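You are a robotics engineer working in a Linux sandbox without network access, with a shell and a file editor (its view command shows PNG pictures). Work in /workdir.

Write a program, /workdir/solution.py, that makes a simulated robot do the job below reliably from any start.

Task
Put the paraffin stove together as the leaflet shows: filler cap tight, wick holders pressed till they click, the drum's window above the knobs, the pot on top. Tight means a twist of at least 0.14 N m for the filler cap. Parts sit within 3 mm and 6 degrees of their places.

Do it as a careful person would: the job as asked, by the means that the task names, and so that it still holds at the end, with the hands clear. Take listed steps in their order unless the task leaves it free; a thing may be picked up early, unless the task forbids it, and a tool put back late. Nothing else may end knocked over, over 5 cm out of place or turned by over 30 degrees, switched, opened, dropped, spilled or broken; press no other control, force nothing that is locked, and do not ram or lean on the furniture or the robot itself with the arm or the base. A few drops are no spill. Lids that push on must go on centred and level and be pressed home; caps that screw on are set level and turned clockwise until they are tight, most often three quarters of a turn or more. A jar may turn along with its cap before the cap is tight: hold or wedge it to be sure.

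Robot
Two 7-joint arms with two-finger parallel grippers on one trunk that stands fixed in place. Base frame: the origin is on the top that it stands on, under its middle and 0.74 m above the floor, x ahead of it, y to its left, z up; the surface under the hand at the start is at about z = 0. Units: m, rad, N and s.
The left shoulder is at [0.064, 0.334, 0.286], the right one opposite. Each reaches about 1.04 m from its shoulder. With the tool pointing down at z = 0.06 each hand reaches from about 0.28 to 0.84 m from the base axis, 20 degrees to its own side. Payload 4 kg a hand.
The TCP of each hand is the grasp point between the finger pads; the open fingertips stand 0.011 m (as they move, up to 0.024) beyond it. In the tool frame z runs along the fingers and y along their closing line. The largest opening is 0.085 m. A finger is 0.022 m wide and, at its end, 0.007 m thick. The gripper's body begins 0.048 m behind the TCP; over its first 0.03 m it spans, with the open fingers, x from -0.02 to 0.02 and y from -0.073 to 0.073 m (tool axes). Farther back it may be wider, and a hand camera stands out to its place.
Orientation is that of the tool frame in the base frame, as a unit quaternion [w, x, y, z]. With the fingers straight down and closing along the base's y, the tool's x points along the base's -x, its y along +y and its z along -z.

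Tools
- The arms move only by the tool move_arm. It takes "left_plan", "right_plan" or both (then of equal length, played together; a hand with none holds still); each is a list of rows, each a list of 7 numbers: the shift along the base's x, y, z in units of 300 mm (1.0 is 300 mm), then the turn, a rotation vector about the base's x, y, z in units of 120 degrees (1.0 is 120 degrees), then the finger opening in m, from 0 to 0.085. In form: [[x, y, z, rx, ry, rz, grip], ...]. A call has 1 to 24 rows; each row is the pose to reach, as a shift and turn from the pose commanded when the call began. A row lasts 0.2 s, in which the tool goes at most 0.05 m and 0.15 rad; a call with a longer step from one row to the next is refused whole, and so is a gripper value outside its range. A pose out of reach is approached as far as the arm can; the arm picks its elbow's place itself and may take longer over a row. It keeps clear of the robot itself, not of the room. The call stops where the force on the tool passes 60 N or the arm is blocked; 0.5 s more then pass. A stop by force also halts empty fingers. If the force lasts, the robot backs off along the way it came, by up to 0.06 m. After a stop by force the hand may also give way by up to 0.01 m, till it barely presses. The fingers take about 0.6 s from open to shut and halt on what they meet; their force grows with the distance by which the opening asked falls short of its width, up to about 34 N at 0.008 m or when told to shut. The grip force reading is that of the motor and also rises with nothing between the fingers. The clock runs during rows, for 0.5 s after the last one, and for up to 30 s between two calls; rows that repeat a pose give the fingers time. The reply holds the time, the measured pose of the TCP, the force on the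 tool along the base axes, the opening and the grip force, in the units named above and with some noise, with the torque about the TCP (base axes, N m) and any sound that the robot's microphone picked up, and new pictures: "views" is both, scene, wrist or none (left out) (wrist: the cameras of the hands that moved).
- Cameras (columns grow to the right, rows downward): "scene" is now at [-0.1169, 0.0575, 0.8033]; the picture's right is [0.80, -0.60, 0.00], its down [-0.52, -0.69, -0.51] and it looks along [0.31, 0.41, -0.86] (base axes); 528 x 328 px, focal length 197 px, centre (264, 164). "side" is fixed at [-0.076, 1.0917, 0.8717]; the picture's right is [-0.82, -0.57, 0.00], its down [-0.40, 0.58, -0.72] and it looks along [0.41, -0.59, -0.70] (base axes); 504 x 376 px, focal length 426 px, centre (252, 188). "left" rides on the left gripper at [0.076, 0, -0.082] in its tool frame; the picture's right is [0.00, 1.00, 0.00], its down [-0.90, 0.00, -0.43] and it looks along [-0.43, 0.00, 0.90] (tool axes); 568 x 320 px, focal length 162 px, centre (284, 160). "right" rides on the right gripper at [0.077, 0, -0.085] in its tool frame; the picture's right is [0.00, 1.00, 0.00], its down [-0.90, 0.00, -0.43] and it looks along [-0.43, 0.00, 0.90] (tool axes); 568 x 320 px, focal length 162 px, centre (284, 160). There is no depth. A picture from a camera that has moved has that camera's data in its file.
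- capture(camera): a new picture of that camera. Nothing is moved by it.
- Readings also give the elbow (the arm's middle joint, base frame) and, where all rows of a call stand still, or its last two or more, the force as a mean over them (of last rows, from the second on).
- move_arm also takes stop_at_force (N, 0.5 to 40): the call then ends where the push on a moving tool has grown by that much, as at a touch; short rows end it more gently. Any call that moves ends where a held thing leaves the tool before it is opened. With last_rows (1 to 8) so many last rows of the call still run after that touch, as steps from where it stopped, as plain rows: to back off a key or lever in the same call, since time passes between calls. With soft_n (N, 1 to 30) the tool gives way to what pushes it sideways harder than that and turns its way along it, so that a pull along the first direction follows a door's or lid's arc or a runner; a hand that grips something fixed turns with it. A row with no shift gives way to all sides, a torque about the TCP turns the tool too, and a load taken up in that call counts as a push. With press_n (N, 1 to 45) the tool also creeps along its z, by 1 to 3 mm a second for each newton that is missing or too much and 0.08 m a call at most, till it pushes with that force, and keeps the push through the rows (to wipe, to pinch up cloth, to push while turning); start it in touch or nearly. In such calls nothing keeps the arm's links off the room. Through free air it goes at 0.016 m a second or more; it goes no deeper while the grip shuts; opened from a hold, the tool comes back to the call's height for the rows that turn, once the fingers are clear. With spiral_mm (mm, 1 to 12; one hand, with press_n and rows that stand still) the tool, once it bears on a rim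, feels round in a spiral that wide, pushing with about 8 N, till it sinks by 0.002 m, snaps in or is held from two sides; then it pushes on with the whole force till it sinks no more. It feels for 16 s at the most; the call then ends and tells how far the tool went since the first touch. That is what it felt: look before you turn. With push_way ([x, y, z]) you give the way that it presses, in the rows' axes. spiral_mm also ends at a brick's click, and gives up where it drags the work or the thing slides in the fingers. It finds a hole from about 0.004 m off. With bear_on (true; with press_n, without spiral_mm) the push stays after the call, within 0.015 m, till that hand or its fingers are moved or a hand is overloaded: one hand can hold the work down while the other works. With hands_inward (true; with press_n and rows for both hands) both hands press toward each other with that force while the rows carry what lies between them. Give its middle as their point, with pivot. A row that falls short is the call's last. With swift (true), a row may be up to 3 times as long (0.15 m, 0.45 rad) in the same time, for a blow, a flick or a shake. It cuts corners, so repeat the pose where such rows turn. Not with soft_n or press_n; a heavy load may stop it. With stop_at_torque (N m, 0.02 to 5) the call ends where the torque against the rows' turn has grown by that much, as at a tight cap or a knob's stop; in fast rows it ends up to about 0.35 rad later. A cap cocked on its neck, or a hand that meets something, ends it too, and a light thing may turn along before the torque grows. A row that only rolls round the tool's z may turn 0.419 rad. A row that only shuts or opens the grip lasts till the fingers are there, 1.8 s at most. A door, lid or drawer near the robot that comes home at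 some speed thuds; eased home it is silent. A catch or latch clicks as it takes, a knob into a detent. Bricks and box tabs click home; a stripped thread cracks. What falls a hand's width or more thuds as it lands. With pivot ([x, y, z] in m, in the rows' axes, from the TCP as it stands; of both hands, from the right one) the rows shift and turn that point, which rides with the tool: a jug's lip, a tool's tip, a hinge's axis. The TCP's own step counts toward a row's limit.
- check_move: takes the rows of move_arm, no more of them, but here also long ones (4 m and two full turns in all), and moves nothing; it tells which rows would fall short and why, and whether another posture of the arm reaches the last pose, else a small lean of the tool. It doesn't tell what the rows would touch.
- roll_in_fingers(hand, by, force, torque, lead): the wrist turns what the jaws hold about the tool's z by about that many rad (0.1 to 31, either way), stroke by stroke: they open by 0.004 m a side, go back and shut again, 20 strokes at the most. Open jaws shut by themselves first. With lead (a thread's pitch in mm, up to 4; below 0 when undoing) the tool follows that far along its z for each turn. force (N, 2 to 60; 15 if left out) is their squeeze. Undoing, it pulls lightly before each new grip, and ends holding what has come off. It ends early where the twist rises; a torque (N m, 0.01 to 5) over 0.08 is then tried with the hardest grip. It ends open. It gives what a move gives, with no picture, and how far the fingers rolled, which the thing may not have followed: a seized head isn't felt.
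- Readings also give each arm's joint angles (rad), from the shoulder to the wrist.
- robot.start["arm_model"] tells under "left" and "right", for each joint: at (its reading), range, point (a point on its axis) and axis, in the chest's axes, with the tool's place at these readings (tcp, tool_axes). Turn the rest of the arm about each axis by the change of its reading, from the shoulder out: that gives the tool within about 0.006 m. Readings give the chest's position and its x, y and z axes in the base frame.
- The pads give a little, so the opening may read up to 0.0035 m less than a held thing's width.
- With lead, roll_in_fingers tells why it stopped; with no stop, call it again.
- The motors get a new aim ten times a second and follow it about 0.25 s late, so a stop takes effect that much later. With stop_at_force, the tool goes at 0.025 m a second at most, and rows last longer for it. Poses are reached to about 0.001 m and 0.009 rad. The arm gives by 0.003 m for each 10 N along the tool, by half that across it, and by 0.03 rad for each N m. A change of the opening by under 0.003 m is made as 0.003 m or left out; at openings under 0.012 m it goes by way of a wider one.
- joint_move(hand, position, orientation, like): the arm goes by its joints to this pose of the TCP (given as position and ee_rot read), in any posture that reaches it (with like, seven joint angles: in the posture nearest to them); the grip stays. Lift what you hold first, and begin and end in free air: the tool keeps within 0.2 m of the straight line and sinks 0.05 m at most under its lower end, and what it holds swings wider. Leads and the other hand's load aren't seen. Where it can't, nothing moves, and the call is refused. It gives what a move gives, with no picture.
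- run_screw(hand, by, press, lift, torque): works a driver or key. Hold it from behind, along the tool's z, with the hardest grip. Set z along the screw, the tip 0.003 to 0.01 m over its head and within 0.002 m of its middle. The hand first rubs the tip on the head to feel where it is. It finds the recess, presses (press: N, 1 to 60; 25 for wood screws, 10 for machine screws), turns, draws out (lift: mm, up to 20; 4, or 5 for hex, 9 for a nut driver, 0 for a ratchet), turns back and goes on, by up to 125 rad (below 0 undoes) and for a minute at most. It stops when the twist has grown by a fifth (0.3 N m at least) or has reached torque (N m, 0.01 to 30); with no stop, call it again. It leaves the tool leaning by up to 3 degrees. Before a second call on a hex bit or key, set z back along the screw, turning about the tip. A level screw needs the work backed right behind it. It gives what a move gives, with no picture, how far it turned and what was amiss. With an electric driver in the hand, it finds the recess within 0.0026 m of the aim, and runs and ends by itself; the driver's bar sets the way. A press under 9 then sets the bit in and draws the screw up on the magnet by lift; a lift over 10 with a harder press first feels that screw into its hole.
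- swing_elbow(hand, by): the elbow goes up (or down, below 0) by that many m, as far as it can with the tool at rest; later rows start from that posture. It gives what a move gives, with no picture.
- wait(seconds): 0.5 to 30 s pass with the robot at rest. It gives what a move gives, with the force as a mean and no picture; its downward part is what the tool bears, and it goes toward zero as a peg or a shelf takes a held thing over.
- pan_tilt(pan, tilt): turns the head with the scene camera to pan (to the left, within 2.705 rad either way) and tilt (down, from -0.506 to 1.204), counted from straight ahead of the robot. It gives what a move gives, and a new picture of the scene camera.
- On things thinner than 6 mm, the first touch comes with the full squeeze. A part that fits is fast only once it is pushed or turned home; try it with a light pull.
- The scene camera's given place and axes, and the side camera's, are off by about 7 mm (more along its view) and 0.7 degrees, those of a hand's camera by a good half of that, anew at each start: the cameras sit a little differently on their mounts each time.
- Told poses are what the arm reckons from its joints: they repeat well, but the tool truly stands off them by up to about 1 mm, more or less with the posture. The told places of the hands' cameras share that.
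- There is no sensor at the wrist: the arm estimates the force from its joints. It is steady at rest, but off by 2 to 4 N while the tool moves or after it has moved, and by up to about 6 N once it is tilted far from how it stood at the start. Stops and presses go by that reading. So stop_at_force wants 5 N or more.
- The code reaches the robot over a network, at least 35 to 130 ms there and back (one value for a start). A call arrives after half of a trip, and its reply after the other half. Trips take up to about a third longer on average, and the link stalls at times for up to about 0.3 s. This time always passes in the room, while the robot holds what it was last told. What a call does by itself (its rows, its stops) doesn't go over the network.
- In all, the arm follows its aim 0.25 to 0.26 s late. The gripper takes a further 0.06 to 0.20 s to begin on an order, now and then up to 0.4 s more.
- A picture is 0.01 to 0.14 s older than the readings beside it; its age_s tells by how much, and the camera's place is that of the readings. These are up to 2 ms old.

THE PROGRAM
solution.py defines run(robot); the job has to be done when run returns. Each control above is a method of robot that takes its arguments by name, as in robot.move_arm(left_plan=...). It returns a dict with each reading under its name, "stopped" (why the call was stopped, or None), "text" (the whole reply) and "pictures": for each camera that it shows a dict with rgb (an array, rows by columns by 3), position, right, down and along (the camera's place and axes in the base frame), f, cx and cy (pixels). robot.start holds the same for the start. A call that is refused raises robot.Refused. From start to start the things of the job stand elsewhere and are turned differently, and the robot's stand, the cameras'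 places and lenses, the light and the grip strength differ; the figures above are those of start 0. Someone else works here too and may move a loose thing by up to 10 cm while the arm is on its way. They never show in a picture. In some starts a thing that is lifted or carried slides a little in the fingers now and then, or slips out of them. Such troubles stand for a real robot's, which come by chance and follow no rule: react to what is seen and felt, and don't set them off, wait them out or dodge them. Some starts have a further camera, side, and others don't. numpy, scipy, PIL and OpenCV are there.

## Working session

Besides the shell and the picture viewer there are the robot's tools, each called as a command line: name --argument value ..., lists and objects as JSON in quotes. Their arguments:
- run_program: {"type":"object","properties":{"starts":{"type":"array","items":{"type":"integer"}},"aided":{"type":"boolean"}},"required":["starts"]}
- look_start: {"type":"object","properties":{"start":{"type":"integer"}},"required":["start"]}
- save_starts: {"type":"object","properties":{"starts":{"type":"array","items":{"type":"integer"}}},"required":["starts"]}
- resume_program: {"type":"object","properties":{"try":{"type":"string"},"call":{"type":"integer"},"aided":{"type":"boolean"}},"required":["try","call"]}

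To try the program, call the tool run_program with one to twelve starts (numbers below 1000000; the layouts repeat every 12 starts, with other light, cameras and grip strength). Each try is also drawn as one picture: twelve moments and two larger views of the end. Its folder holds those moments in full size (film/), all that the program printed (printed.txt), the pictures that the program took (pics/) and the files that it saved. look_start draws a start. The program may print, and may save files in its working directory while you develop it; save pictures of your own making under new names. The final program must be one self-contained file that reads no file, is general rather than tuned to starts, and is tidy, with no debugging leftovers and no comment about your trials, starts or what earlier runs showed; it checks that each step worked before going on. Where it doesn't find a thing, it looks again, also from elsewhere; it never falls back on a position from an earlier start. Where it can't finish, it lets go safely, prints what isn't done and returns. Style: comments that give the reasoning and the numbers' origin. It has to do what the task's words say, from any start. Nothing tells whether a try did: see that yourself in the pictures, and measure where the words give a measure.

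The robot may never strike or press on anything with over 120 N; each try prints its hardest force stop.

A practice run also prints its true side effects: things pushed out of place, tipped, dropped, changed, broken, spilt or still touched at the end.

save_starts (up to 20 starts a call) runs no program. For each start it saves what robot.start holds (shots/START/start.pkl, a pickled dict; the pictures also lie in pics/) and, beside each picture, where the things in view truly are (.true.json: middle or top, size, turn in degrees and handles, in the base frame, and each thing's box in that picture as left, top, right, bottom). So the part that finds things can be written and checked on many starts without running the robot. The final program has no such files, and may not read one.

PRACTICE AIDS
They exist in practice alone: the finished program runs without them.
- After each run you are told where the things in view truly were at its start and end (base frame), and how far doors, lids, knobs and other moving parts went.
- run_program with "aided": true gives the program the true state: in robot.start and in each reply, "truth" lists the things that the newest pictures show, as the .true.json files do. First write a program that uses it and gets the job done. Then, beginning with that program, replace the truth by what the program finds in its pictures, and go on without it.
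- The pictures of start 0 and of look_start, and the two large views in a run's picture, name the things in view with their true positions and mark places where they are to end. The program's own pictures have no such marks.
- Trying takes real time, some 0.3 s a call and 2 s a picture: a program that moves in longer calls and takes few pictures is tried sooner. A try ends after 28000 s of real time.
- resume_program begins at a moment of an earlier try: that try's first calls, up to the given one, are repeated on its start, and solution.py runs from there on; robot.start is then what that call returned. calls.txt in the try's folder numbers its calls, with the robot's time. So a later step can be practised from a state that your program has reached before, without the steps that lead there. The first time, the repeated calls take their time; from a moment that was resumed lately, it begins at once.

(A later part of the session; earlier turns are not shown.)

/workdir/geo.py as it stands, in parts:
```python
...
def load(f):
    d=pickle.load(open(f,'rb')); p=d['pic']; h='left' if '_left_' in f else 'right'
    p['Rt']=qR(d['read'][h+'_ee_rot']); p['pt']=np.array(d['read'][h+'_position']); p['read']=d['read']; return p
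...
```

```bash
cd /workdir && ls && cat lib0.py
```

```text
g_tank.py
geo.py
lib0.py
mont.py
pics
runs
shots
solution.py
start0
v
import numpy as np, cv2, pickle, os
from scipy.spatial.transform import Rotation as Rot
def qR(q): return Rot.from_quat([q[1],q[2],q[3],q[0]]).as_matrix()
def Rq(R):
    x,y,z,w=Rot.from_matrix(R).as_quat(); return [float(w),float(x),float(y),float(z)]
DOWN=np.diag([-1.,1.,-1.])
def Rz(a): return Rot.from_rotvec([0,0,a]).as_matrix()
def Ry(a): return Rot.from_rotvec([0,a,0]).as_matrix()
def tool(yaw=0,pitch=0): return Rz(np.radians(yaw))@Ry(-np.radians(pitch))@DOWN
class B:
    def __init__(s,robot):
        s.r=robot; s.last=robot.start; s.grip={'left':0.085,'right':0.085}; s.n=0; s.log=[]
    def pose(s,h): return np.array(s.last[h+'_position']),qR(s.last[h+'_ee_rot'])
    def show(s,h,tag=''):
        l=s.last
        print(tag,'t',l['time'],l[h+'_position'],'F',l[h+'_contact_force'],'T',l[h+'_ft_torque'],'gap',l[h+'_finger_gap'],l[h+'_finger_force'],'q',l[h+'_joint angles'],l['stopped'])
    def go(s,h,p=None,R=None,grip=None,step=0.045,rstep=0.14,hold=0,**kw):
        p0,R0=s.pose(h)
        d=np.zeros(3) if p is None else np.array(p)-p0
        w=np.zeros(3) if R is None else Rot.from_matrix(R@R0.T).as_rotvec()
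        return s.rel(h,d,w,grip,step,rstep,hold,**kw)
    def rel(s,h,d,w=(0,0,0),grip=None,step=0.045,rstep=0.14,hold=0,**kw):
        d=np.array(d,float);w=np.array(w,float)
        if grip is not None: s.grip[h]=grip
        n=max(1,int(np.ceil(max(np.linalg.norm(d)/step,np.linalg.norm(w)/rstep))))
        while n>0:
            m=min(n,24-hold)
            rows=[list(d*(i+1)/n/0.3)+list(w*(i+1)/n/np.radians(120))+[s.grip[h]] for i in range(m)]
            if m==n: rows+=[rows[-1]]*hold
            rows=[[float(x) for x in r] for r in rows]
            s.last=s.r.move_arm(**{h+'_plan':rows},**kw)
            d=d*(n-m)/n; w=w*(n-m)/n; n-=m
            if s.last['stopped']: break
        return s.last
    def snap(s,cam,tag=''):
        r=s.r.capture(camera=cam)
        p=r['pictures'][cam]
        s.n+=1
        pickle.dump(dict(pic=p,read={k:v for k,v in s.last.items() if k!='pictures'}),open(f'p{s.n:03d}_{cam}_{tag}.pkl','wb'))
        cv2.imwrite(f'p{s.n:03d}_{cam}_{tag}.png',p['rgb'][:,:,::-1])
        return p
    def cam_at(s,h,c,yaw,pitch):
        R=tool(yaw,pitch)
        s.go(h,np.array(c)-R@np.array([0.0765,0,-0.083]),R,hold=1)
class Kin:
    def __init__(s,start,h):
        m=start['arm_model'][h]; c=np.array(start['chest position'])
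        s.at=np.array(m['at']); s.P=np.array(m['point'])+c; s.A=np.array(m['axis']); s.A/=np.linalg.norm(s.A,axis=1)[:,None]
        s.tcp=np.array(m['tcp'])+c; s.R=Rot.from_matrix(np.array(m['tool_axes']).T).as_matrix(); s.rng=np.array(m['range'])
    def fk(s,q):
        R=np.eye(3);t=np.zeros(3);P=[];A=[]
        for i in range(7):
            P.append(R@s.P[i]+t);A.append(R@s.A[i])
            r=cv2.Rodrigues(s.A[i]*(q[i]-s.at[i]))[0]
            t=t+R@(s.P[i]-r@s.P[i]);R=R@r
        return R@s.tcp+t,R@s.R,np.array(P),np.array(A)
    def ik(s,p,R,q,it=60):
        q=np.array(q,float);q[2]=0
        for _ in range(it):
            p1,R1,P,A=s.fk(q)
            e=np.r_[p-p1,0.3*cv2.Rodrigues(R@R1.T)[0].ravel()]
            if np.linalg.norm(e)<1e-5: break
            J=np.vstack([np.cross(A,p1-P).T,0.3*A.T]);J[:,2]=0
            dq=J.T@np.linalg.solve(J@J.T+1e-4*np.eye(6),e)
            q+=dq*min(1,0.5/np.abs(dq).max())
        return (q+np.pi)%(2*np.pi)-np.pi,np.linalg.norm(e)
def jm(b,h,p,R):
    k=Kin(b.r.start,h);p=np.array(p,float)
    w=p-0.31*R[:,2]-k.P[1]; az=np.arctan2(w[1],w[0]); yaw=np.arctan2(R[1,1],R[0,1])-np.pi/2
    best=None
    for sg in (1,-1):
        q,e=k.ik(p,R,[sg*az,0.4,0,1.6,0,1.1,np.pi/2+yaw-az])
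        if e<1e-3 and q[3]>0 and abs(q[0])<2.5 and q[5]>0: best=q;break
    print('jm',h,p,best)
    b.last=b.r.joint_move(hand=h,position=list(map(float,p)),orientation=Rq(R),like=list(map(float,best)))
    b.show(h,'  ->')
def truth(b,name):
    r=b.r.capture(camera='side'); return [t for t in r['truth'] if t['name']==name]
def tankpose(b):
    t=truth(b,'stove tank')[0]; R=Rz(np.radians(t['yaw'])); o=np.array(t['centre']); o[2]=0
    return o+R@[-0.034,0.0066,0],R
def extra(b):
    print('    ',[l for l in b.last['text'].split('\n') if not any(k in l for k in ('position','ee_rot','contact_force','ft_torque','finger_','joint angles','elbow','chest','head pan','time:','joints allow','mean force'))])
def fine(b,h,p,R):
    b.go(h,p,R,hold=1)
    if np.linalg.norm(b.pose(h)[0]-p)>0.0007: b.go(h,p,R,hold=1)
def pick(b,h,G,lead,R,gap,tag,up=0.12):
    p=np.array(G)-lead*R[:,2]
    b.go(h,[p[0],p[1],max(0.2,b.pose(h)[0][2])],R,grip=gap); b.show(h,tag+' over')
    b.go(h,p+[0,0,0.07],R,hold=1); b.snap(h,tag+'hover')
    b.go(h,p+[0,0,0.01],R,hold=1); fine(b,h,p,R); b.show(h,tag+' at'); b.snap(h,tag+'at')
    b.rel(h,[0,0,0],grip=0.0); b.show(h,tag+' shut'); b.snap(h,tag+'shut')
    b.rel(h,[0,0,up],hold=2); b.show(h,tag+' lifted'); b.snap(h,tag+'lift')
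def place(b,h,G,lead,R,clear,tag,press=0,gap=0.055,rel=True):
    p=np.array(G)-lead*R[:,2]
    b.go(h,[p[0],p[1],max(p[2]+clear+0.04,b.pose(h)[0][2])],R,hold=1); b.show(h,tag+' over'); b.snap(h,tag+'over')
    b.go(h,p+[0,0,clear+0.01],R,hold=1); fine(b,h,p+[0,0,clear+0.004],R); b.show(h,tag+' above %s'%p); b.snap(h,tag+'above')
    b.rel(h,[0,0,-clear-0.012],step=0.004 if clear<0.05 else 0.006,stop_at_force=12); b.show(h,tag+' down');extra(b)
    if press:
        b.rel(h,[0,0,0],hold=14,press_n=press,push_way=[0,0,-1]); b.show(h,tag+' pressed');extra(b)
    b.snap(h,tag+'down')
    if rel:
        b.rel(h,[0,0,0],grip=gap); b.show(h,tag+' open');extra(b)
        b.rel(h,[0,0,0.07],hold=1); b.snap(h,tag+'after')

def tr(b,name):
    for t in truth(b,name): print('   TRUE',t['name'],t['centre'],t['yaw'],t['tilt'],t['foot_top_z'])
```

```bash
cd /workdir && cat geo.py && cat g_tank.py && cat mont.py && ls shots/0 shots/0/pics runs
```

```text
import numpy as np,cv2,pickle,glob
from lib0 import qR,Rz
from scipy.spatial.transform import Rotation as Rot
def load(f):
    d=pickle.load(open(f,'rb')); p=d['pic']; h='left' if '_left_' in f else 'right'
    p['Rt']=qR(d['read'][h+'_ee_rot']); p['pt']=np.array(d['read'][h+'_position']); p['read']=d['read']; return p
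def cam(p,cal=np.zeros(6)):
    R=np.array([p['right'],p['down'],p['along']]).T
    return p['position']+R@cal[:3], R@Rot.from_rotvec(cal[3:6]).as_matrix()
def proj(p,X,cal=np.zeros(6)):
    c,R=cam(p,cal); Y=(X-c)@R
    k=1+(cal[6] if len(cal)>6 else 0)
    u=Y[...,:2]/Y[...,2:]
    if len(cal)>7: u=u*(1+cal[7]*(u**2).sum(-1,keepdims=True))
    return u*p['f']*k+[p['cx']-0.5,p['cy']-0.5]
def rect(p,o,ex,ey,half,res,cal=np.zeros(6)):
    a=np.arange(-half[0],half[0],res);b=np.arange(-half[1],half[1],res)
    X=np.array(o)+a[None,:,None]*np.array(ex)-b[:,None,None]*np.array(ey)
    u=proj(p,X,cal).astype(np.float32)
    im=cv2.remap(p['rgb'][:,:,::-1],u[...,0],u[...,1],cv2.INTER_CUBIC)
    return im
def grid(im,half,res,step=0.01):
    im=im.copy()
    for k in range(-30,31):
        x=int(round((k*step+half[0])/res)); y=int(round((half[1]-k*step)/res))
        for j in range(-30,31):
            yy=int(round((half[1]-j*step)/res))
            if 0<=x<im.shape[1] and 0<=yy<im.shape[0]: cv2.circle(im,(x,yy),2 if (k%5==0 and j%5==0) else 0,(0,0,255),-1)
    return im
from scipy.optimize import least_squares
from scipy.ndimage import map_coordinates
def inside(solids,X):
    m=np.zeros(X.shape[:-1],bool)
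    for (cx,cy,ri,ro,z0,z1) in solids:
        r=np.hypot(X[...,0]-cx,X[...,1]-cy); e=0.0003
        m|=(r<ro-e)&(r>ri+e if ri>0 else True)&(X[...,2]>z0+e)&(X[...,2]<z1-e)
    return m
def samples(circ,sides,c,ds):
    S=[]
    for i,(cx,cy,r,z) in enumerate(circ):
        n=max(16,int(2*np.pi*r/ds))
        S+=[(0,i,a,0) for a in np.arange(n)*2*np.pi/n]
    for i,(cx,cy,r,z0,z1) in enumerate(sides):
        d=np.hypot(c[0]-cx,c[1]-cy)
        if d<r*1.2: continue
        a0=np.arctan2(c[1]-cy,c[0]-cx);da=np.arccos(r/d); n=max(2,int((z1-z0)/ds))
        S+=[(1,i,a0+s*da,t) for s in(-1,1) for t in (np.arange(n)+0.5)/n]
    return np.array(S)
def points(circ,sides,S):
    k=S[:,0]==0;i=S[:,1].astype(int);a=S[:,2]
    G=np.zeros((len(S),4));G[k]=np.array(circ)[i[k]]
    if (~k).any():
        s=np.array(sides)[i[~k]];G[~k]=np.c_[s[:,:3],s[:,3]+(s[:,4]-s[:,3])*S[~k,3]]
    X=np.c_[G[:,0]+G[:,2]*np.cos(a),G[:,1]+G[:,2]*np.sin(a),G[:,3]]
    T=np.where(k[:,None],np.c_[-np.sin(a),np.cos(a),0*a],[0,0,1.])
    return X,T
def search(p,u,n,L,W=None):
    im=p.setdefault('g',p['rgb'].astype(np.float32))
    t=np.arange(-L-1,L+1.01,0.25);tan=np.c_[-n[:,1],n[:,0]]
    pr=0
    for o in(-1,0,1):
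        U=(u[:,None]+n[:,None]*t[None,:,None]+o*tan[:,None]).astype(np.float32)
        pr=pr+cv2.remap(im,U[...,0],U[...,1],cv2.INTER_CUBIC)/3
    df=pr[:,:-4]-pr[:,4:];g=np.linalg.norm(df,axis=2);tt=t[2:-2]
    if W is not None: g=np.where(np.abs(W).sum(1)[:,None]>0,(df*W[:,None]).sum(2),g)
    pk=(g[:,1:-1]>=g[:,:-2])&(g[:,1:-1]>g[:,2:])
    sc=np.where(pk,g[:,1:-1]*np.exp(-0.5*(tt[1:-1]/(0.7*L))**2),0);j=sc.argmax(1)+1;r=np.arange(len(u))
    a,b,c=g[r,j-1],g[r,j],g[r,j+1]
    return tt[j]+0.25*0.5*(a-c)/np.minimum(a-2*b+c,-1e-6),np.where(sc.max(1)>0,b,0)
def fmask(p,u):
    # crude gripper mask: dark grey pixels in the lower part
    if 'm' not in p:
        im=p['rgb'].astype(int); m=((im.max(2)<60)&(im.max(2)-im.min(2)<14)).astype(np.uint8); m[:150]=0
        m=cv2.morphologyEx(m,cv2.MORPH_OPEN,np.ones((5,5)))
        n,l,st,_=cv2.connectedComponentsWithStats(m); m=np.isin(l,[i for i in range(1,n) if st[i,4]>1500]).astype(np.uint8)
        p['m']=cv2.dilate(m,np.ones((13,13)))
    ok=(u[:,0]>4)&(u[:,0]<563)&(u[:,1]>4)&(u[:,1]<315)
    ok[ok]=p['m'][u[ok,1].astype(int),u[ok,0].astype(int)]==0
    return ok
def bundle(pics,model,pose,P,free,Ls=(6,4,3,2,2,1.5),prior={},ds=0.002,mask=True,pol=None):
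    "model(P)->circ,sides,solids; pose(P,k)->R,t,cal"
    P=dict(P)
    for L in Ls:
        D=[]
        for k,p in enumerate(pics):
            circ,sides,sol=model(P);R,t,cal=pose(P,k);c=(cam(p,cal)[0]-t)@R
            S=samples(circ,sides,c,ds);X,T=points(circ,sides,S)
            v=c-X;v/=np.linalg.norm(v,axis=1)[:,None]
            vis=~inside(sol,X[:,None]+v[:,None]*np.r_[np.arange(0.0005,0.01,0.0005),np.arange(0.01,0.15,0.001)][None,:,None]).any(1)
            u=proj(p,X@R.T+t,cal);tn=proj(p,(X+1e-4*T)@R.T+t,cal)-u;ln=np.linalg.norm(tn,axis=1);tn/=ln[:,None];n=np.c_[tn[:,1],-tn[:,0]]
            O=np.c_[np.cos(S[:,2]),np.sin(S[:,2]),0*S[:,2]];n*=np.sign(((proj(p,(X+1e-4*O)@R.T+t,cal)-u)*n).sum(1))[:,None]
            ok=vis&(fmask(p,u) if mask else (u[:,0]>4)&(u[:,0]<563)&(u[:,1]>4)&(u[:,1]<315));S,u,n=S[ok],u[ok],n[ok]
            d,g=search(p,u,n,L,None if pol is None else np.array([pol[int(a)][int(b)] for a,b in S[:,:2]]).reshape(-1,3));ok=g>8
            D.append((S[ok],u[ok]+n[ok]*d[ok,None],n[ok],np.minimum(g[ok]/30,1)))
        def res(x):
            Q=dict(P);Q.update(zip(free,x));circ,sides,_=model(Q);o=[]
            for k,(p,(S,e,n,w)) in enumerate(zip(pics,D)):
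                R,t,cal=pose(Q,k);X,_=points(circ,sides,S)
                o.append(((proj(p,X@R.T+t,cal)-e)*n).sum(1)*w)
            return np.concatenate(o+[[0.3*(Q[k]-m)/s for k,(m,s) in prior.items()]])
        r=least_squares(res,[P[k] for k in free],loss='cauchy',f_scale=max(0.3,L/5),x_scale='jac',diff_step=None,max_nfev=15)
        P.update(zip(free,r.x))
    print('n',len(r.fun),'mad',np.median(np.abs(r.fun)))
    return P,D
def overlay(pics,model,pose,P,D,scale=4,size=110):
    out=[]
    for k,p in enumerate(pics):
        circ,sides,sol=model(P);R,t,cal=pose(P,k)
        X,_=points(circ,sides,D[k][0]);u=proj(p,X@R.T+t,cal)
        im=cv2.resize(p['rgb'][:,:,::-1],None,fx=scale,fy=scale,interpolation=cv2.INTER_CUBIC)
        for a in u: cv2.circle(im,tuple(np.round((a+0.5)*scale-0.5).astype(int)),1 if scale>3 else 0,(0,0,255),-1)
        c=((u.max(0)+u.min(0))/2*scale).astype(int) if len(u) else (0,0)
        out.append(cv2.getRectSubPix(im,(2*size*scale,int(1.5*size*scale)),(float(c[0]),float(c[1]))))
    return out
from geo import *
from mont import mont
fs=sorted(glob.glob('runs/005_start0/p0*.pkl'))
pics=[load(fs[i]) for i in (5,6,7,8,9,10,11,12,13)]
def model(P):
    circ=[];sides=[];sol=[]
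    for a in (90,210,330):
        x,y=P['tr']*np.cos(np.radians(a)),P['tr']*np.sin(np.radians(a))
        circ.append((x,y,P['r'],P['tz']));sides.append((x,y,P['r'],P['z0']+0.012,P['tz']));sol.append((x,y,0,P['r'],0,P['tz']))
    circ+=[(0,0,P['ro'],P['rz']),(0,0,P['ri'],P['rz'])];sol.append((0,0,P['ri'],P['ro'],0,P['rz']))
    circ+=[(P['nx'],P['ny'],P['nr'],P['nz']),(P['nx'],P['ny'],P['cr'],P['cz'])];sol+=[(P['nx'],P['ny'],0,P['nr'],0,P['nz']),(P['nx'],P['ny'],0,P['cr'],0,P['cz'])]
    return circ,sides,sol
def pose(P,k): return Rz(P['yaw']),np.array([P['x'],P['y'],0]),np.array([P['c%d'%i] for i in range(8)])
R=Rz(np.radians(-103)); o=np.array([0.4,0.471,0])+R[:,1]*0.0105-R[:,0]*0.035
P=dict(x=o[0],y=o[1],yaw=np.radians(-103),tr=0.0385,r=0.011,tz=0.078,z0=0.04,ro=0.066,ri=0.063,rz=0.05,nx=0.125,ny=0,nr=0.010,nz=0.065,cr=0.016,cz=0.05,**{'c%d'%i:0. for i in range(8)})
cal=['c%d'%i for i in range(6)]
pr={**{'c%d'%i:(0,0.004) for i in range(3)},**{'c%d'%i:(0,0.007) for i in range(3,6)}}

Y=np.array([1,0,-0.6]);pol=[[Y,Y,Y,Y,-Y,Y,Y],[Y,Y,Y]]
P.update({'x': 0.4143, 'y': 0.5012, 'yaw': -1.81, 'tr': 0.0361, 'r': 0.0101, 'tz': 0.078, 'z0': 0.04, 'ro': 0.0655, 'ri': 0.063, 'rz': 0.0509, 'nx': 0.1252, 'ny': 0.0007, 'nr': 0.01, 'nz': 0.0691, 'cr': 0.0157, 'cz': 0.0571, 'c0': 0.0066, 'c1': -0.0023, 'c2': -0.0075})
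geo=['tr','r','ro','ri','rz','nx','ny','nr','nz','cr','cz']
for sub,ex in ((pics,[]),(pics[1:],[]),(pics[2:],[]),(pics[2:],['tz']),(pics[2:],['c6','c7'])):
  P,D=bundle(sub,model,pose,P,['x','y','yaw']+cal+geo+ex,Ls=(5,4,3,2,1.5,1.5),prior=pr,pol=pol)
  print({k:round(float(v),4) for k,v in P.items()}); P['tz']=0.078
import sys,cv2,numpy as np
def mont(files,out,cols=2,scale=1.0,crop=None,labels=True):
    ims=[]
    for f in files:
        im=cv2.imread(f) if isinstance(f,str) else f
        if im is None: im=np.zeros((10,10,3),np.uint8)
        if crop: im=im[crop[1]:crop[3],crop[0]:crop[2]]
        im=cv2.resize(im,None,fx=scale,fy=scale,interpolation=cv2.INTER_CUBIC)
        if labels and isinstance(f,str): cv2.putText(im,f[-28:],(3,14),0,0.45,(0,255,255),1)
        ims.append(im)
    h=max(i.shape[0] for i in ims); w=max(i.shape[1] for i in ims)
    rows=(len(ims)+cols-1)//cols
    M=np.zeros((rows*h,cols*w,3),np.uint8)
    for k,i in enumerate(ims):
        M[k//cols*h:k//cols*h+i.shape[0],k%cols*w:k%cols*w+i.shape[1]]=i
    cv2.imwrite(out,M)
if __name__=='__main__':
    out,cols,scale=sys.argv[1],int(sys.argv[2]),float(sys.argv[3])
    fs=sys.argv[4:];crop=None
    if ',' in fs[0]: crop=[int(x) for x in fs[0].split(',')]; fs=fs[1:]
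    mont(fs,out,cols,scale,crop)
runs:
002_start7
003_start7
004_start7
005_start0
006_start0
007_start0
008_start0
009_start0

shots/0:
pics
start.pkl

shots/0/pics:
000_left.json
000_left.png
000_left.true.json
000_right.json
000_right.png
000_right.true.json
000_scene.json
000_scene.png
000_scene.true.json
000_side.json
000_side.png
000_side.true.json
```

```bash
cd /workdir && python3 - <<'E'
import json,glob,pickle
import numpy as np
for s in range(12):
    T={}
    for f in sorted(glob.glob(f'shots/{s}/pics/*.true.json')):
        d=json.load(open(f))
        L=d if isinstance(d,list) else d.get('things',d)
        for t in L:
            T[(t['name'],tuple(np.round(t['centre'],3)))]=t
    st=pickle.load(open(f'shots/{s}/start.pkl','rb'))
    print('==',s,list(st['pictures']),'L',st['left_position'],'R',st['right_position'],st['head pan, tilt'])
    print('  ','; '.join(f"{k[0][:9]} {k[1][0]:.2f},{k[1][1]:.2f}"+(f" y{t['yaw']:.0f}" if any(w in k[0] for w in('tank','tray','leaf','drum')) else '') for k,t in T.items()))
E
python3 mont.py v/scenes.png 3 0.9 $(for i in 0 1 2 3 4 5 6 7 8 9 10 11; do echo shots/$i/pics/000_scene.png; done)
```

```text
== 0 ['scene', 'right', 'left', 'side'] L [0.3959, 0.4338, 0.3071] R [0.3709, 0.064, 0.239] [0.927, 1.033]
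   stove tan 0.34,0.46 y-102; flame cap 0.31,0.23; flame cap 0.31,0.16; flame cap 0.30,0.09; stove dru 0.43,0.84 y-38; pot grate 0.29,0.74; stone diz 0.41,0.11; wick hold 0.24,0.23; wick hold 0.23,0.16; wick hold 0.23,0.09; filler ca 0.26,0.03; right sto 0.36,0.13 y-93; yellow t- 0.20,-0.16; stove lea 0.66,0.35 y-89
== 1 ['scene', 'right', 'left', 'side'] L [0.48, 0.5793, 0.2668] R [0.3749, 0.0313, 0.3382] [0.583, 0.988]
   stove tan 0.31,0.46 y-95; flame cap 0.30,0.22; flame cap 0.30,0.15; flame cap 0.30,0.08; stove dru 0.39,0.84 y-33; pot grate 0.27,0.72; stone diz 0.40,0.11; wick hold 0.23,0.22; wick hold 0.23,0.15; wick hold 0.23,0.08; filler ca 0.26,0.02; stove lea 0.66,0.40 y-91; right sto 0.36,0.13 y-89; left stov 0.35,0.79 y-83; yellow t- 0.20,-0.16
== 2 ['scene', 'right', 'left', 'side'] L [0.4558, -0.0611, 0.3686] R [0.4015, -0.4814, 0.3134] [0.089, 0.913]
   stove tan 0.27,0.00 y-106; flame cap 0.27,-0.23; flame cap 0.27,-0.29; flame cap 0.27,-0.36; stove dru 0.38,0.41 y-44; pot grate 0.23,0.31; stone diz 0.37,-0.34; wick hold 0.20,-0.22; wick hold 0.20,-0.29; wick hold 0.19,-0.36; filler ca 0.23,-0.42; stove lea 0.63,-0.04 y-90; right sto 0.33,-0.32 y-92; yellow t- 0.15,-0.61
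== 3 ['scene', 'right', 'left', 'side'] L [0.4717, 0.5861, 0.2675] R [0.3744, 0.0373, 0.339] [0.651, 0.995]
   stove tan 0.35,0.47 y-80; flame cap 0.32,0.22; flame cap 0.31,0.15; flame cap 0.31,0.09; stove dru 0.43,0.84 y-45; pot grate 0.28,0.75; stone diz 0.41,0.11; wick hold 0.24,0.23; wick hold 0.24,0.16; wick hold 0.23,0.09; filler ca 0.27,0.03; stove lea 0.68,0.41 y-92; right sto 0.37,0.13 y-94; left stov 0.37,0.79 y-95; yellow t- 0.20,-0.16
== 4 ['scene', 'right', 'left', 'side'] L [0.4317, 0.1572, 0.2961] R [0.4324, -0.156, 0.3039] [-0.113, 1.016]
   stove tan 0.51,0.00 y169; flame cap 0.29,0.04; flame cap 0.22,0.03; flame cap 0.15,0.03; stove dru 0.88,-0.12 y-143; pot grate 0.81,0.04; stone diz 0.18,-0.07; wick hold 0.29,0.11; wick hold 0.22,0.11; wick hold 0.15,0.11; filler ca 0.10,0.07; stove lea 0.41,-0.33 y-180; right sto 0.20,-0.02 y-179
== 5 ['scene', 'right', 'left', 'side'] L [0.4566, 0.5978, 0.2888] R [0.3744, 0.0397, 0.2715] [0.613, 1.063]
   stove tan 0.31,0.43 y-92; flame cap 0.30,0.17; flame cap 0.30,0.10; flame cap 0.29,0.04; stove dru 0.41,0.79 y-36; pot grate 0.28,0.68; stone diz 0.40,0.06; wick hold 0.23,0.18; wick hold 0.22,0.11; wick hold 0.22,0.04; filler ca 0.25,-0.02; right sto 0.35,0.08 y-93; left stov 0.36,0.73 y-86; stove lea 0.66,0.35 y-88; yellow t- 0.20,-0.21
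== 6 ['scene', 'right', 'left', 'side'] L [0.4223, 0.623, 0.2766] R [0.3748, 0.0332, 0.3244] [0.85, 0.939]
   stove tan 0.30,0.46 y-80; flame cap 0.31,0.22; flame cap 0.31,0.15; flame cap 0.31,0.08; stove dru 0.45,0.82 y-43; pot grate 0.31,0.73; stone diz 0.41,0.11; wick hold 0.23,0.21; wick hold 0.24,0.14; wick hold 0.24,0.07; filler ca 0.28,0.02; left stov 0.40,0.77 y-93; right sto 0.37,0.13 y-87; stove lea 0.67,0.40 y-91; yellow t- 0.20,-0.16
== 7 ['scene', 'right', 'left', 'side'] L [0.4592, -0.0178, 0.3691] R [0.4255, -0.4606, 0.3241] [-0.003, 1.131]
   stove tan 0.24,0.01 y-63; flame cap 0.27,-0.23; flame cap 0.26,-0.30; flame cap 0.26,-0.37; stove dru 0.35,0.41 y-36; pot grate 0.22,0.29; stone diz 0.36,-0.35; wick hold 0.19,-0.23; wick hold 0.19,-0.29; wick hold 0.18,-0.36; filler ca 0.21,-0.42; stove lea 0.62,-0.07 y-90; right sto 0.32,-0.33 y-94; yellow t- 0.15,-0.61
== 8 ['scene', 'right', 'left', 'side'] L [0.3968, 0.5823, 0.3223] R [0.3753, 0.0259, 0.262] [0.525, 0.853]
   stove tan 0.36,0.45 y-83; flame cap 0.31,0.22; flame cap 0.30,0.15; flame cap 0.29,0.08; stove dru 0.40,0.87 y-28; pot grate 0.29,0.74; stone diz 0.40,0.10; wick hold 0.23,0.23; wick hold 0.23,0.16; wick hold 0.22,0.09; filler ca 0.25,0.03; right sto 0.35,0.12 y-96; yellow t- 0.20,-0.16; left stov 0.37,0.81 y-78; stove lea 0.67,0.35 y-89
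== 9 ['scene', 'right', 'left', 'side'] L [0.3438, 0.4817, 0.3636] R [0.4506, 0.0899, 0.2638] [0.602, 0.969]
   stove tan 0.34,0.46 y-86; flame cap 0.31,0.23; flame cap 0.31,0.16; flame cap 0.30,0.09; stove dru 0.41,0.82 y-41; pot grate 0.27,0.72; stone diz 0.40,0.11; wick hold 0.23,0.23; wick hold 0.23,0.16; wick hold 0.23,0.09; filler ca 0.26,0.03; right sto 0.36,0.13 y-93; yellow t- 0.20,-0.16; stove lea 0.68,0.41 y-93
== 10 ['scene', 'right', 'left', 'side'] L [0.3655, 0.5097, 0.3303] R [0.3741, 0.0374, 0.3586] [0.593, 1.093]
   stove tan 0.24,0.47 y-94; flame cap 0.25,0.22; flame cap 0.26,0.15; flame cap 0.26,0.08; stove dru 0.36,0.85 y-47; pot grate 0.21,0.76; stone diz 0.36,0.11; wick hold 0.18,0.22; wick hold 0.18,0.15; wick hold 0.18,0.08; filler ca 0.22,0.02; right sto 0.31,0.13 y-89; stove lea 0.63,0.40 y-92; yellow t- 0.15,-0.16; left stov 0.30,0.80 y-97
== 11 ['scene', 'right', 'left', 'side'] L [0.4351, 0.1496, 0.3466] R [0.4637, -0.2837, 0.3373] [0.098, 1.201]
   stove tan 0.26,0.12 y-82; flame cap 0.26,-0.14; flame cap 0.26,-0.20; flame cap 0.25,-0.27; stove dru 0.41,0.48 y-46; pot grate 0.27,0.40; stone diz 0.35,-0.26; wick hold 0.19,-0.13; wick hold 0.18,-0.20; wick hold 0.17,-0.27; filler ca 0.20,-0.33; stove lea 0.61,0.05 y-90; right sto 0.31,-0.23 y-96
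```

View /workdir/v/scenes.png

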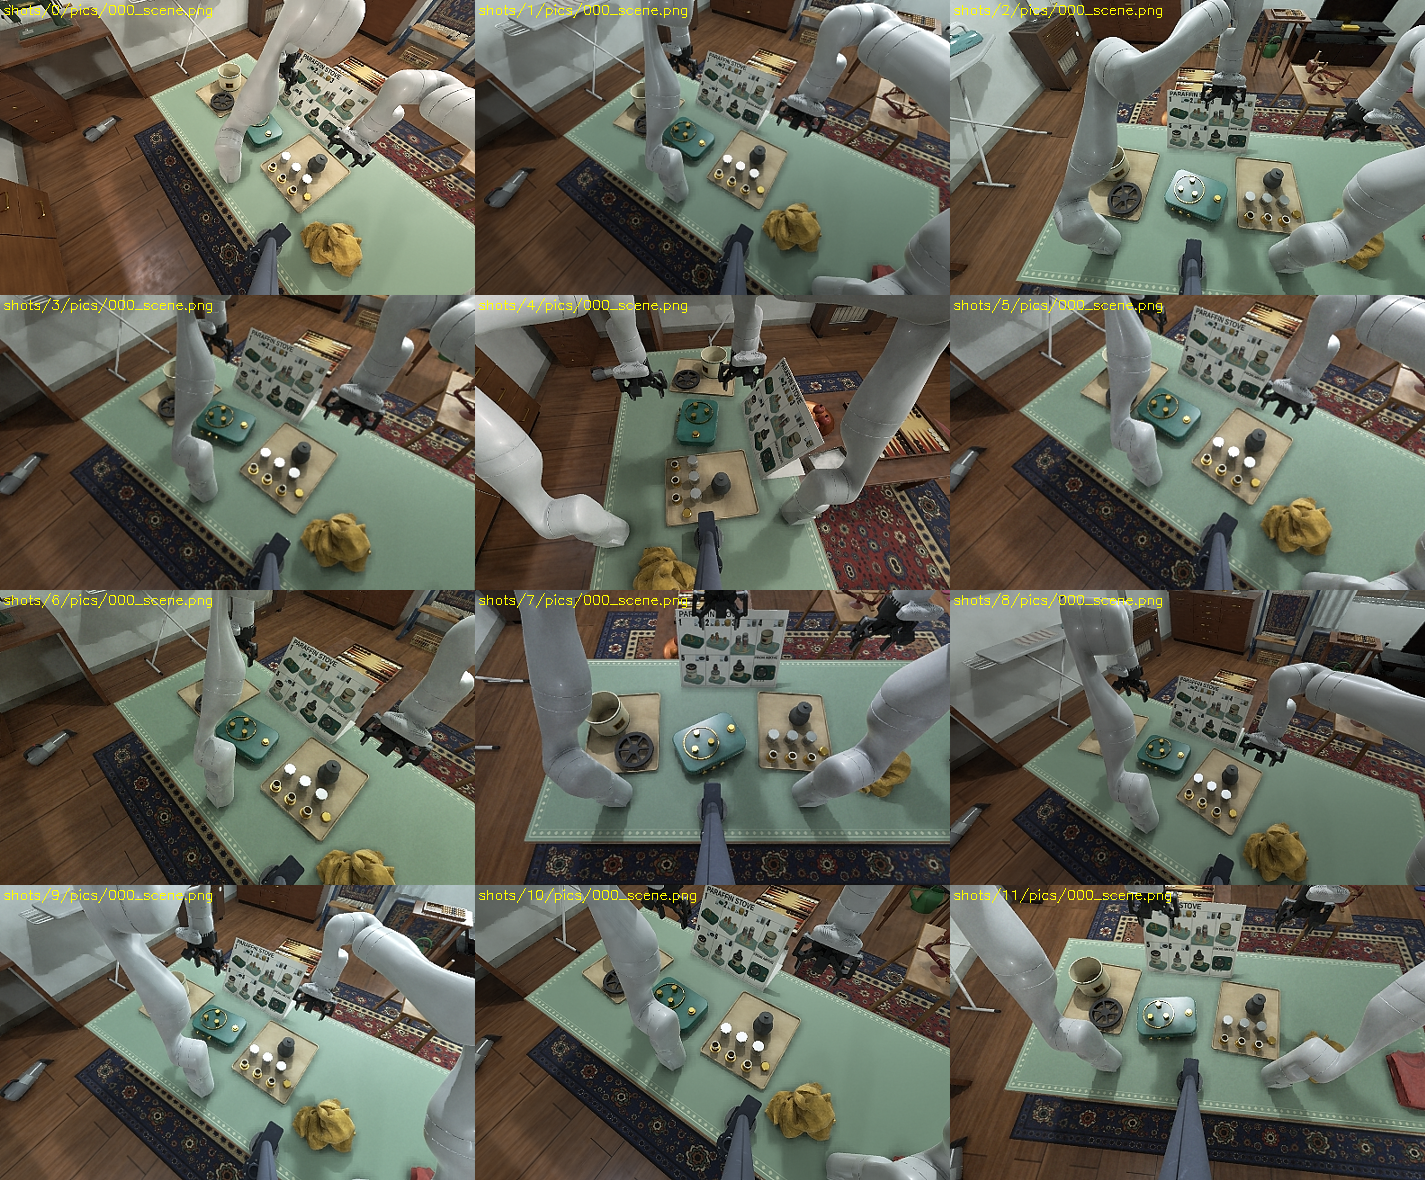

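```bash
cd /workdir && ls runs/006_start0/*.png runs/007_start0/*.png runs/008_start0/*.png runs/005_start0/*.png runs/004_start7/*.png | xargs -n1 basename | tr '\n' ' '; python3 mont.py v/wr.png 3 0.9 $(for i in 0 1 2 4 7 11; do echo shots/$i/pics/000_left.png shots/$i/pics/000_right.png; done)
```

```text
film.png p001_left_a.png p002_left_leaf.png p003_left_leaf.png p004_left_leaf.png p005_left_leaf.png p006_left_leaf.png p007_left_leaf.png p008_left_leaf.png p009_left_tank.png p010_left_tank.png p011_left_drum.png p012_left_drum.png p013_right_tray.png p014_right_tray.png film.png p001_left_tank.png p002_left_tank.png p003_left_tank.png p004_left_tank.png p005_left_tank.png p006_left_tank.png p007_left_tank.png p008_left_tank.png p009_left_tank.png p010_left_tank.png p011_left_tank.png p012_left_tank.png p013_left_tank.png p014_left_fing.png p015_left_fing.png p016_left_fing.png p017_left_fing.png p018_left_fing.png film.png p001_left_wickhover.png p002_left_wickat.png p003_left_wickshut.png p004_left_wicklift.png p005_left_wickover.png p006_left_wickabove.png p007_left_wickdown.png p008_left_wickafter.png p009_left_wickhover.png p010_left_wickat.png p011_left_wickshut.png p012_left_wicklift.png p013_left_wickover.png p014_left_wickabove.png p015_left_wickdown.png p016_left_wickafter.png p017_left_wickhover.png p018_left_wickat.png p019_left_wickshut.png p020_left_wicklift.png p021_left_wickover.png p022_left_wickabove.png p023_left_wickdown.png p024_left_wickafter.png p025_left_fillhover.png p026_left_fillat.png p027_left_fillshut.png p028_left_filllift.png p029_left_fillover.png p030_left_fillabove.png p031_left_filldown.png p032_left_fillafter.png film.png p001_left_three.png p002_left_fillhover.png p003_left_fillat.png p004_left_fillshut.png p005_left_filllift.png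 p006_left_fillover.png p007_left_fillabove.png p008_left_filldown.png p009_left_fillafter.png p010_left_flamehover.png p011_left_flameat.png p012_left_flameshut.png p013_left_flamelift.png p014_left_flameover.png p015_left_flameabove.png p016_left_flamedown.png p017_left_flameafter.png p018_left_flamehover.png p019_left_flameat.png p020_left_flameshut.png p021_left_flamelift.png p022_left_flameover.png p023_left_flameabove.png p024_left_flamedown.png p025_left_flameafter.png p026_left_flamehover.png p027_left_flameat.png p028_left_flameshut.png p029_left_flamelift.png p030_left_flameover.png p031_left_flameabove.png p032_left_flamedown.png p033_left_flameafter.png film.png p001_left_drumlook.png p002_left_drumlook.png p003_left_drumlook.png p004_left_drumhover.png p005_left_drumat.png p006_left_drumshut.png p007_left_drumlift.png p008_left_drumover.png p009_left_drumabove.png p010_left_drumdown.png p011_left_drumafter.png p012_left_drumon.png p013_left_gratehover.png p014_left_grateat.png p015_left_grateshut.png p016_left_gratelift.png p017_left_grateover.png p018_left_grateabove.png p019_left_gratedown.png p020_left_grateafter.png p021_left_potlook.png p022_left_pothover.png p023_left_potat.png p024_left_potshut.png p025_left_potlift.png p026_left_potover.png p027_left_potabove.png p028_left_potdown.png p029_left_potafter.png 
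```

View /workdir/v/wr.png

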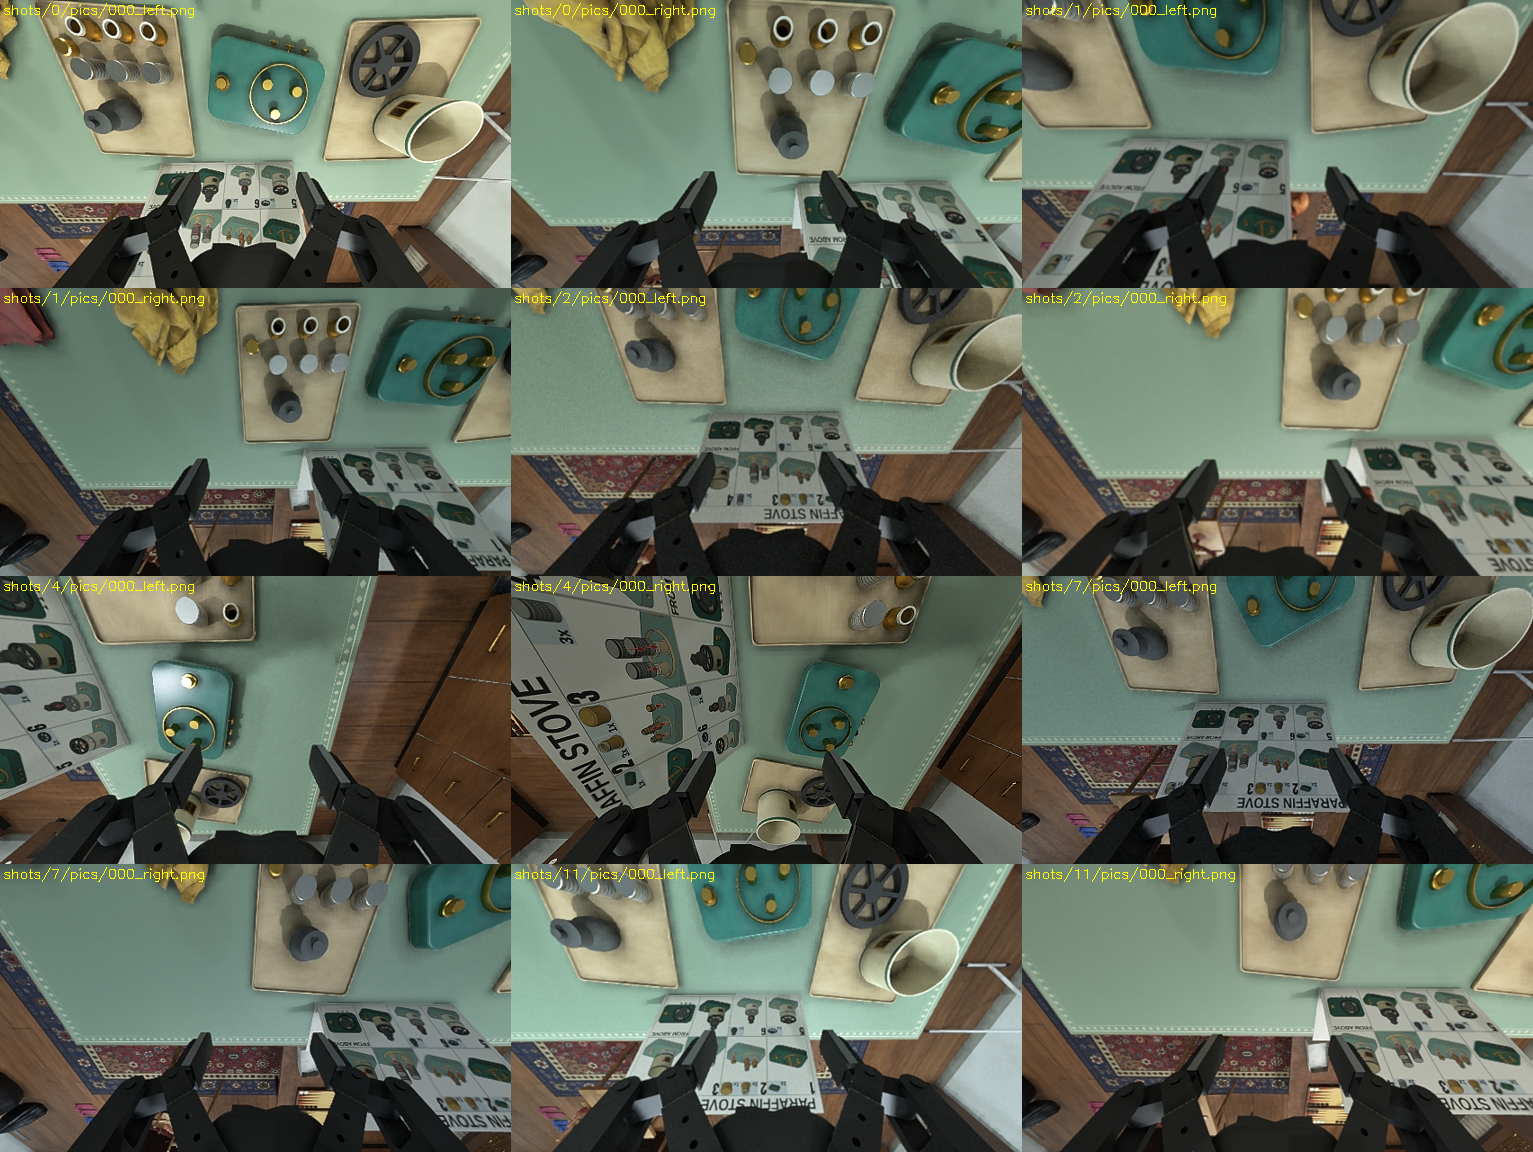

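```bash
cd /workdir && python3 mont.py v/c1.png 4 1.3 134,0,434,260 runs/006_start0/p00[1-8]*.png runs/007_start0/p00[2-9]*.png runs/007_start0/p01[0-7]*.png
```

```text
(no output)
```

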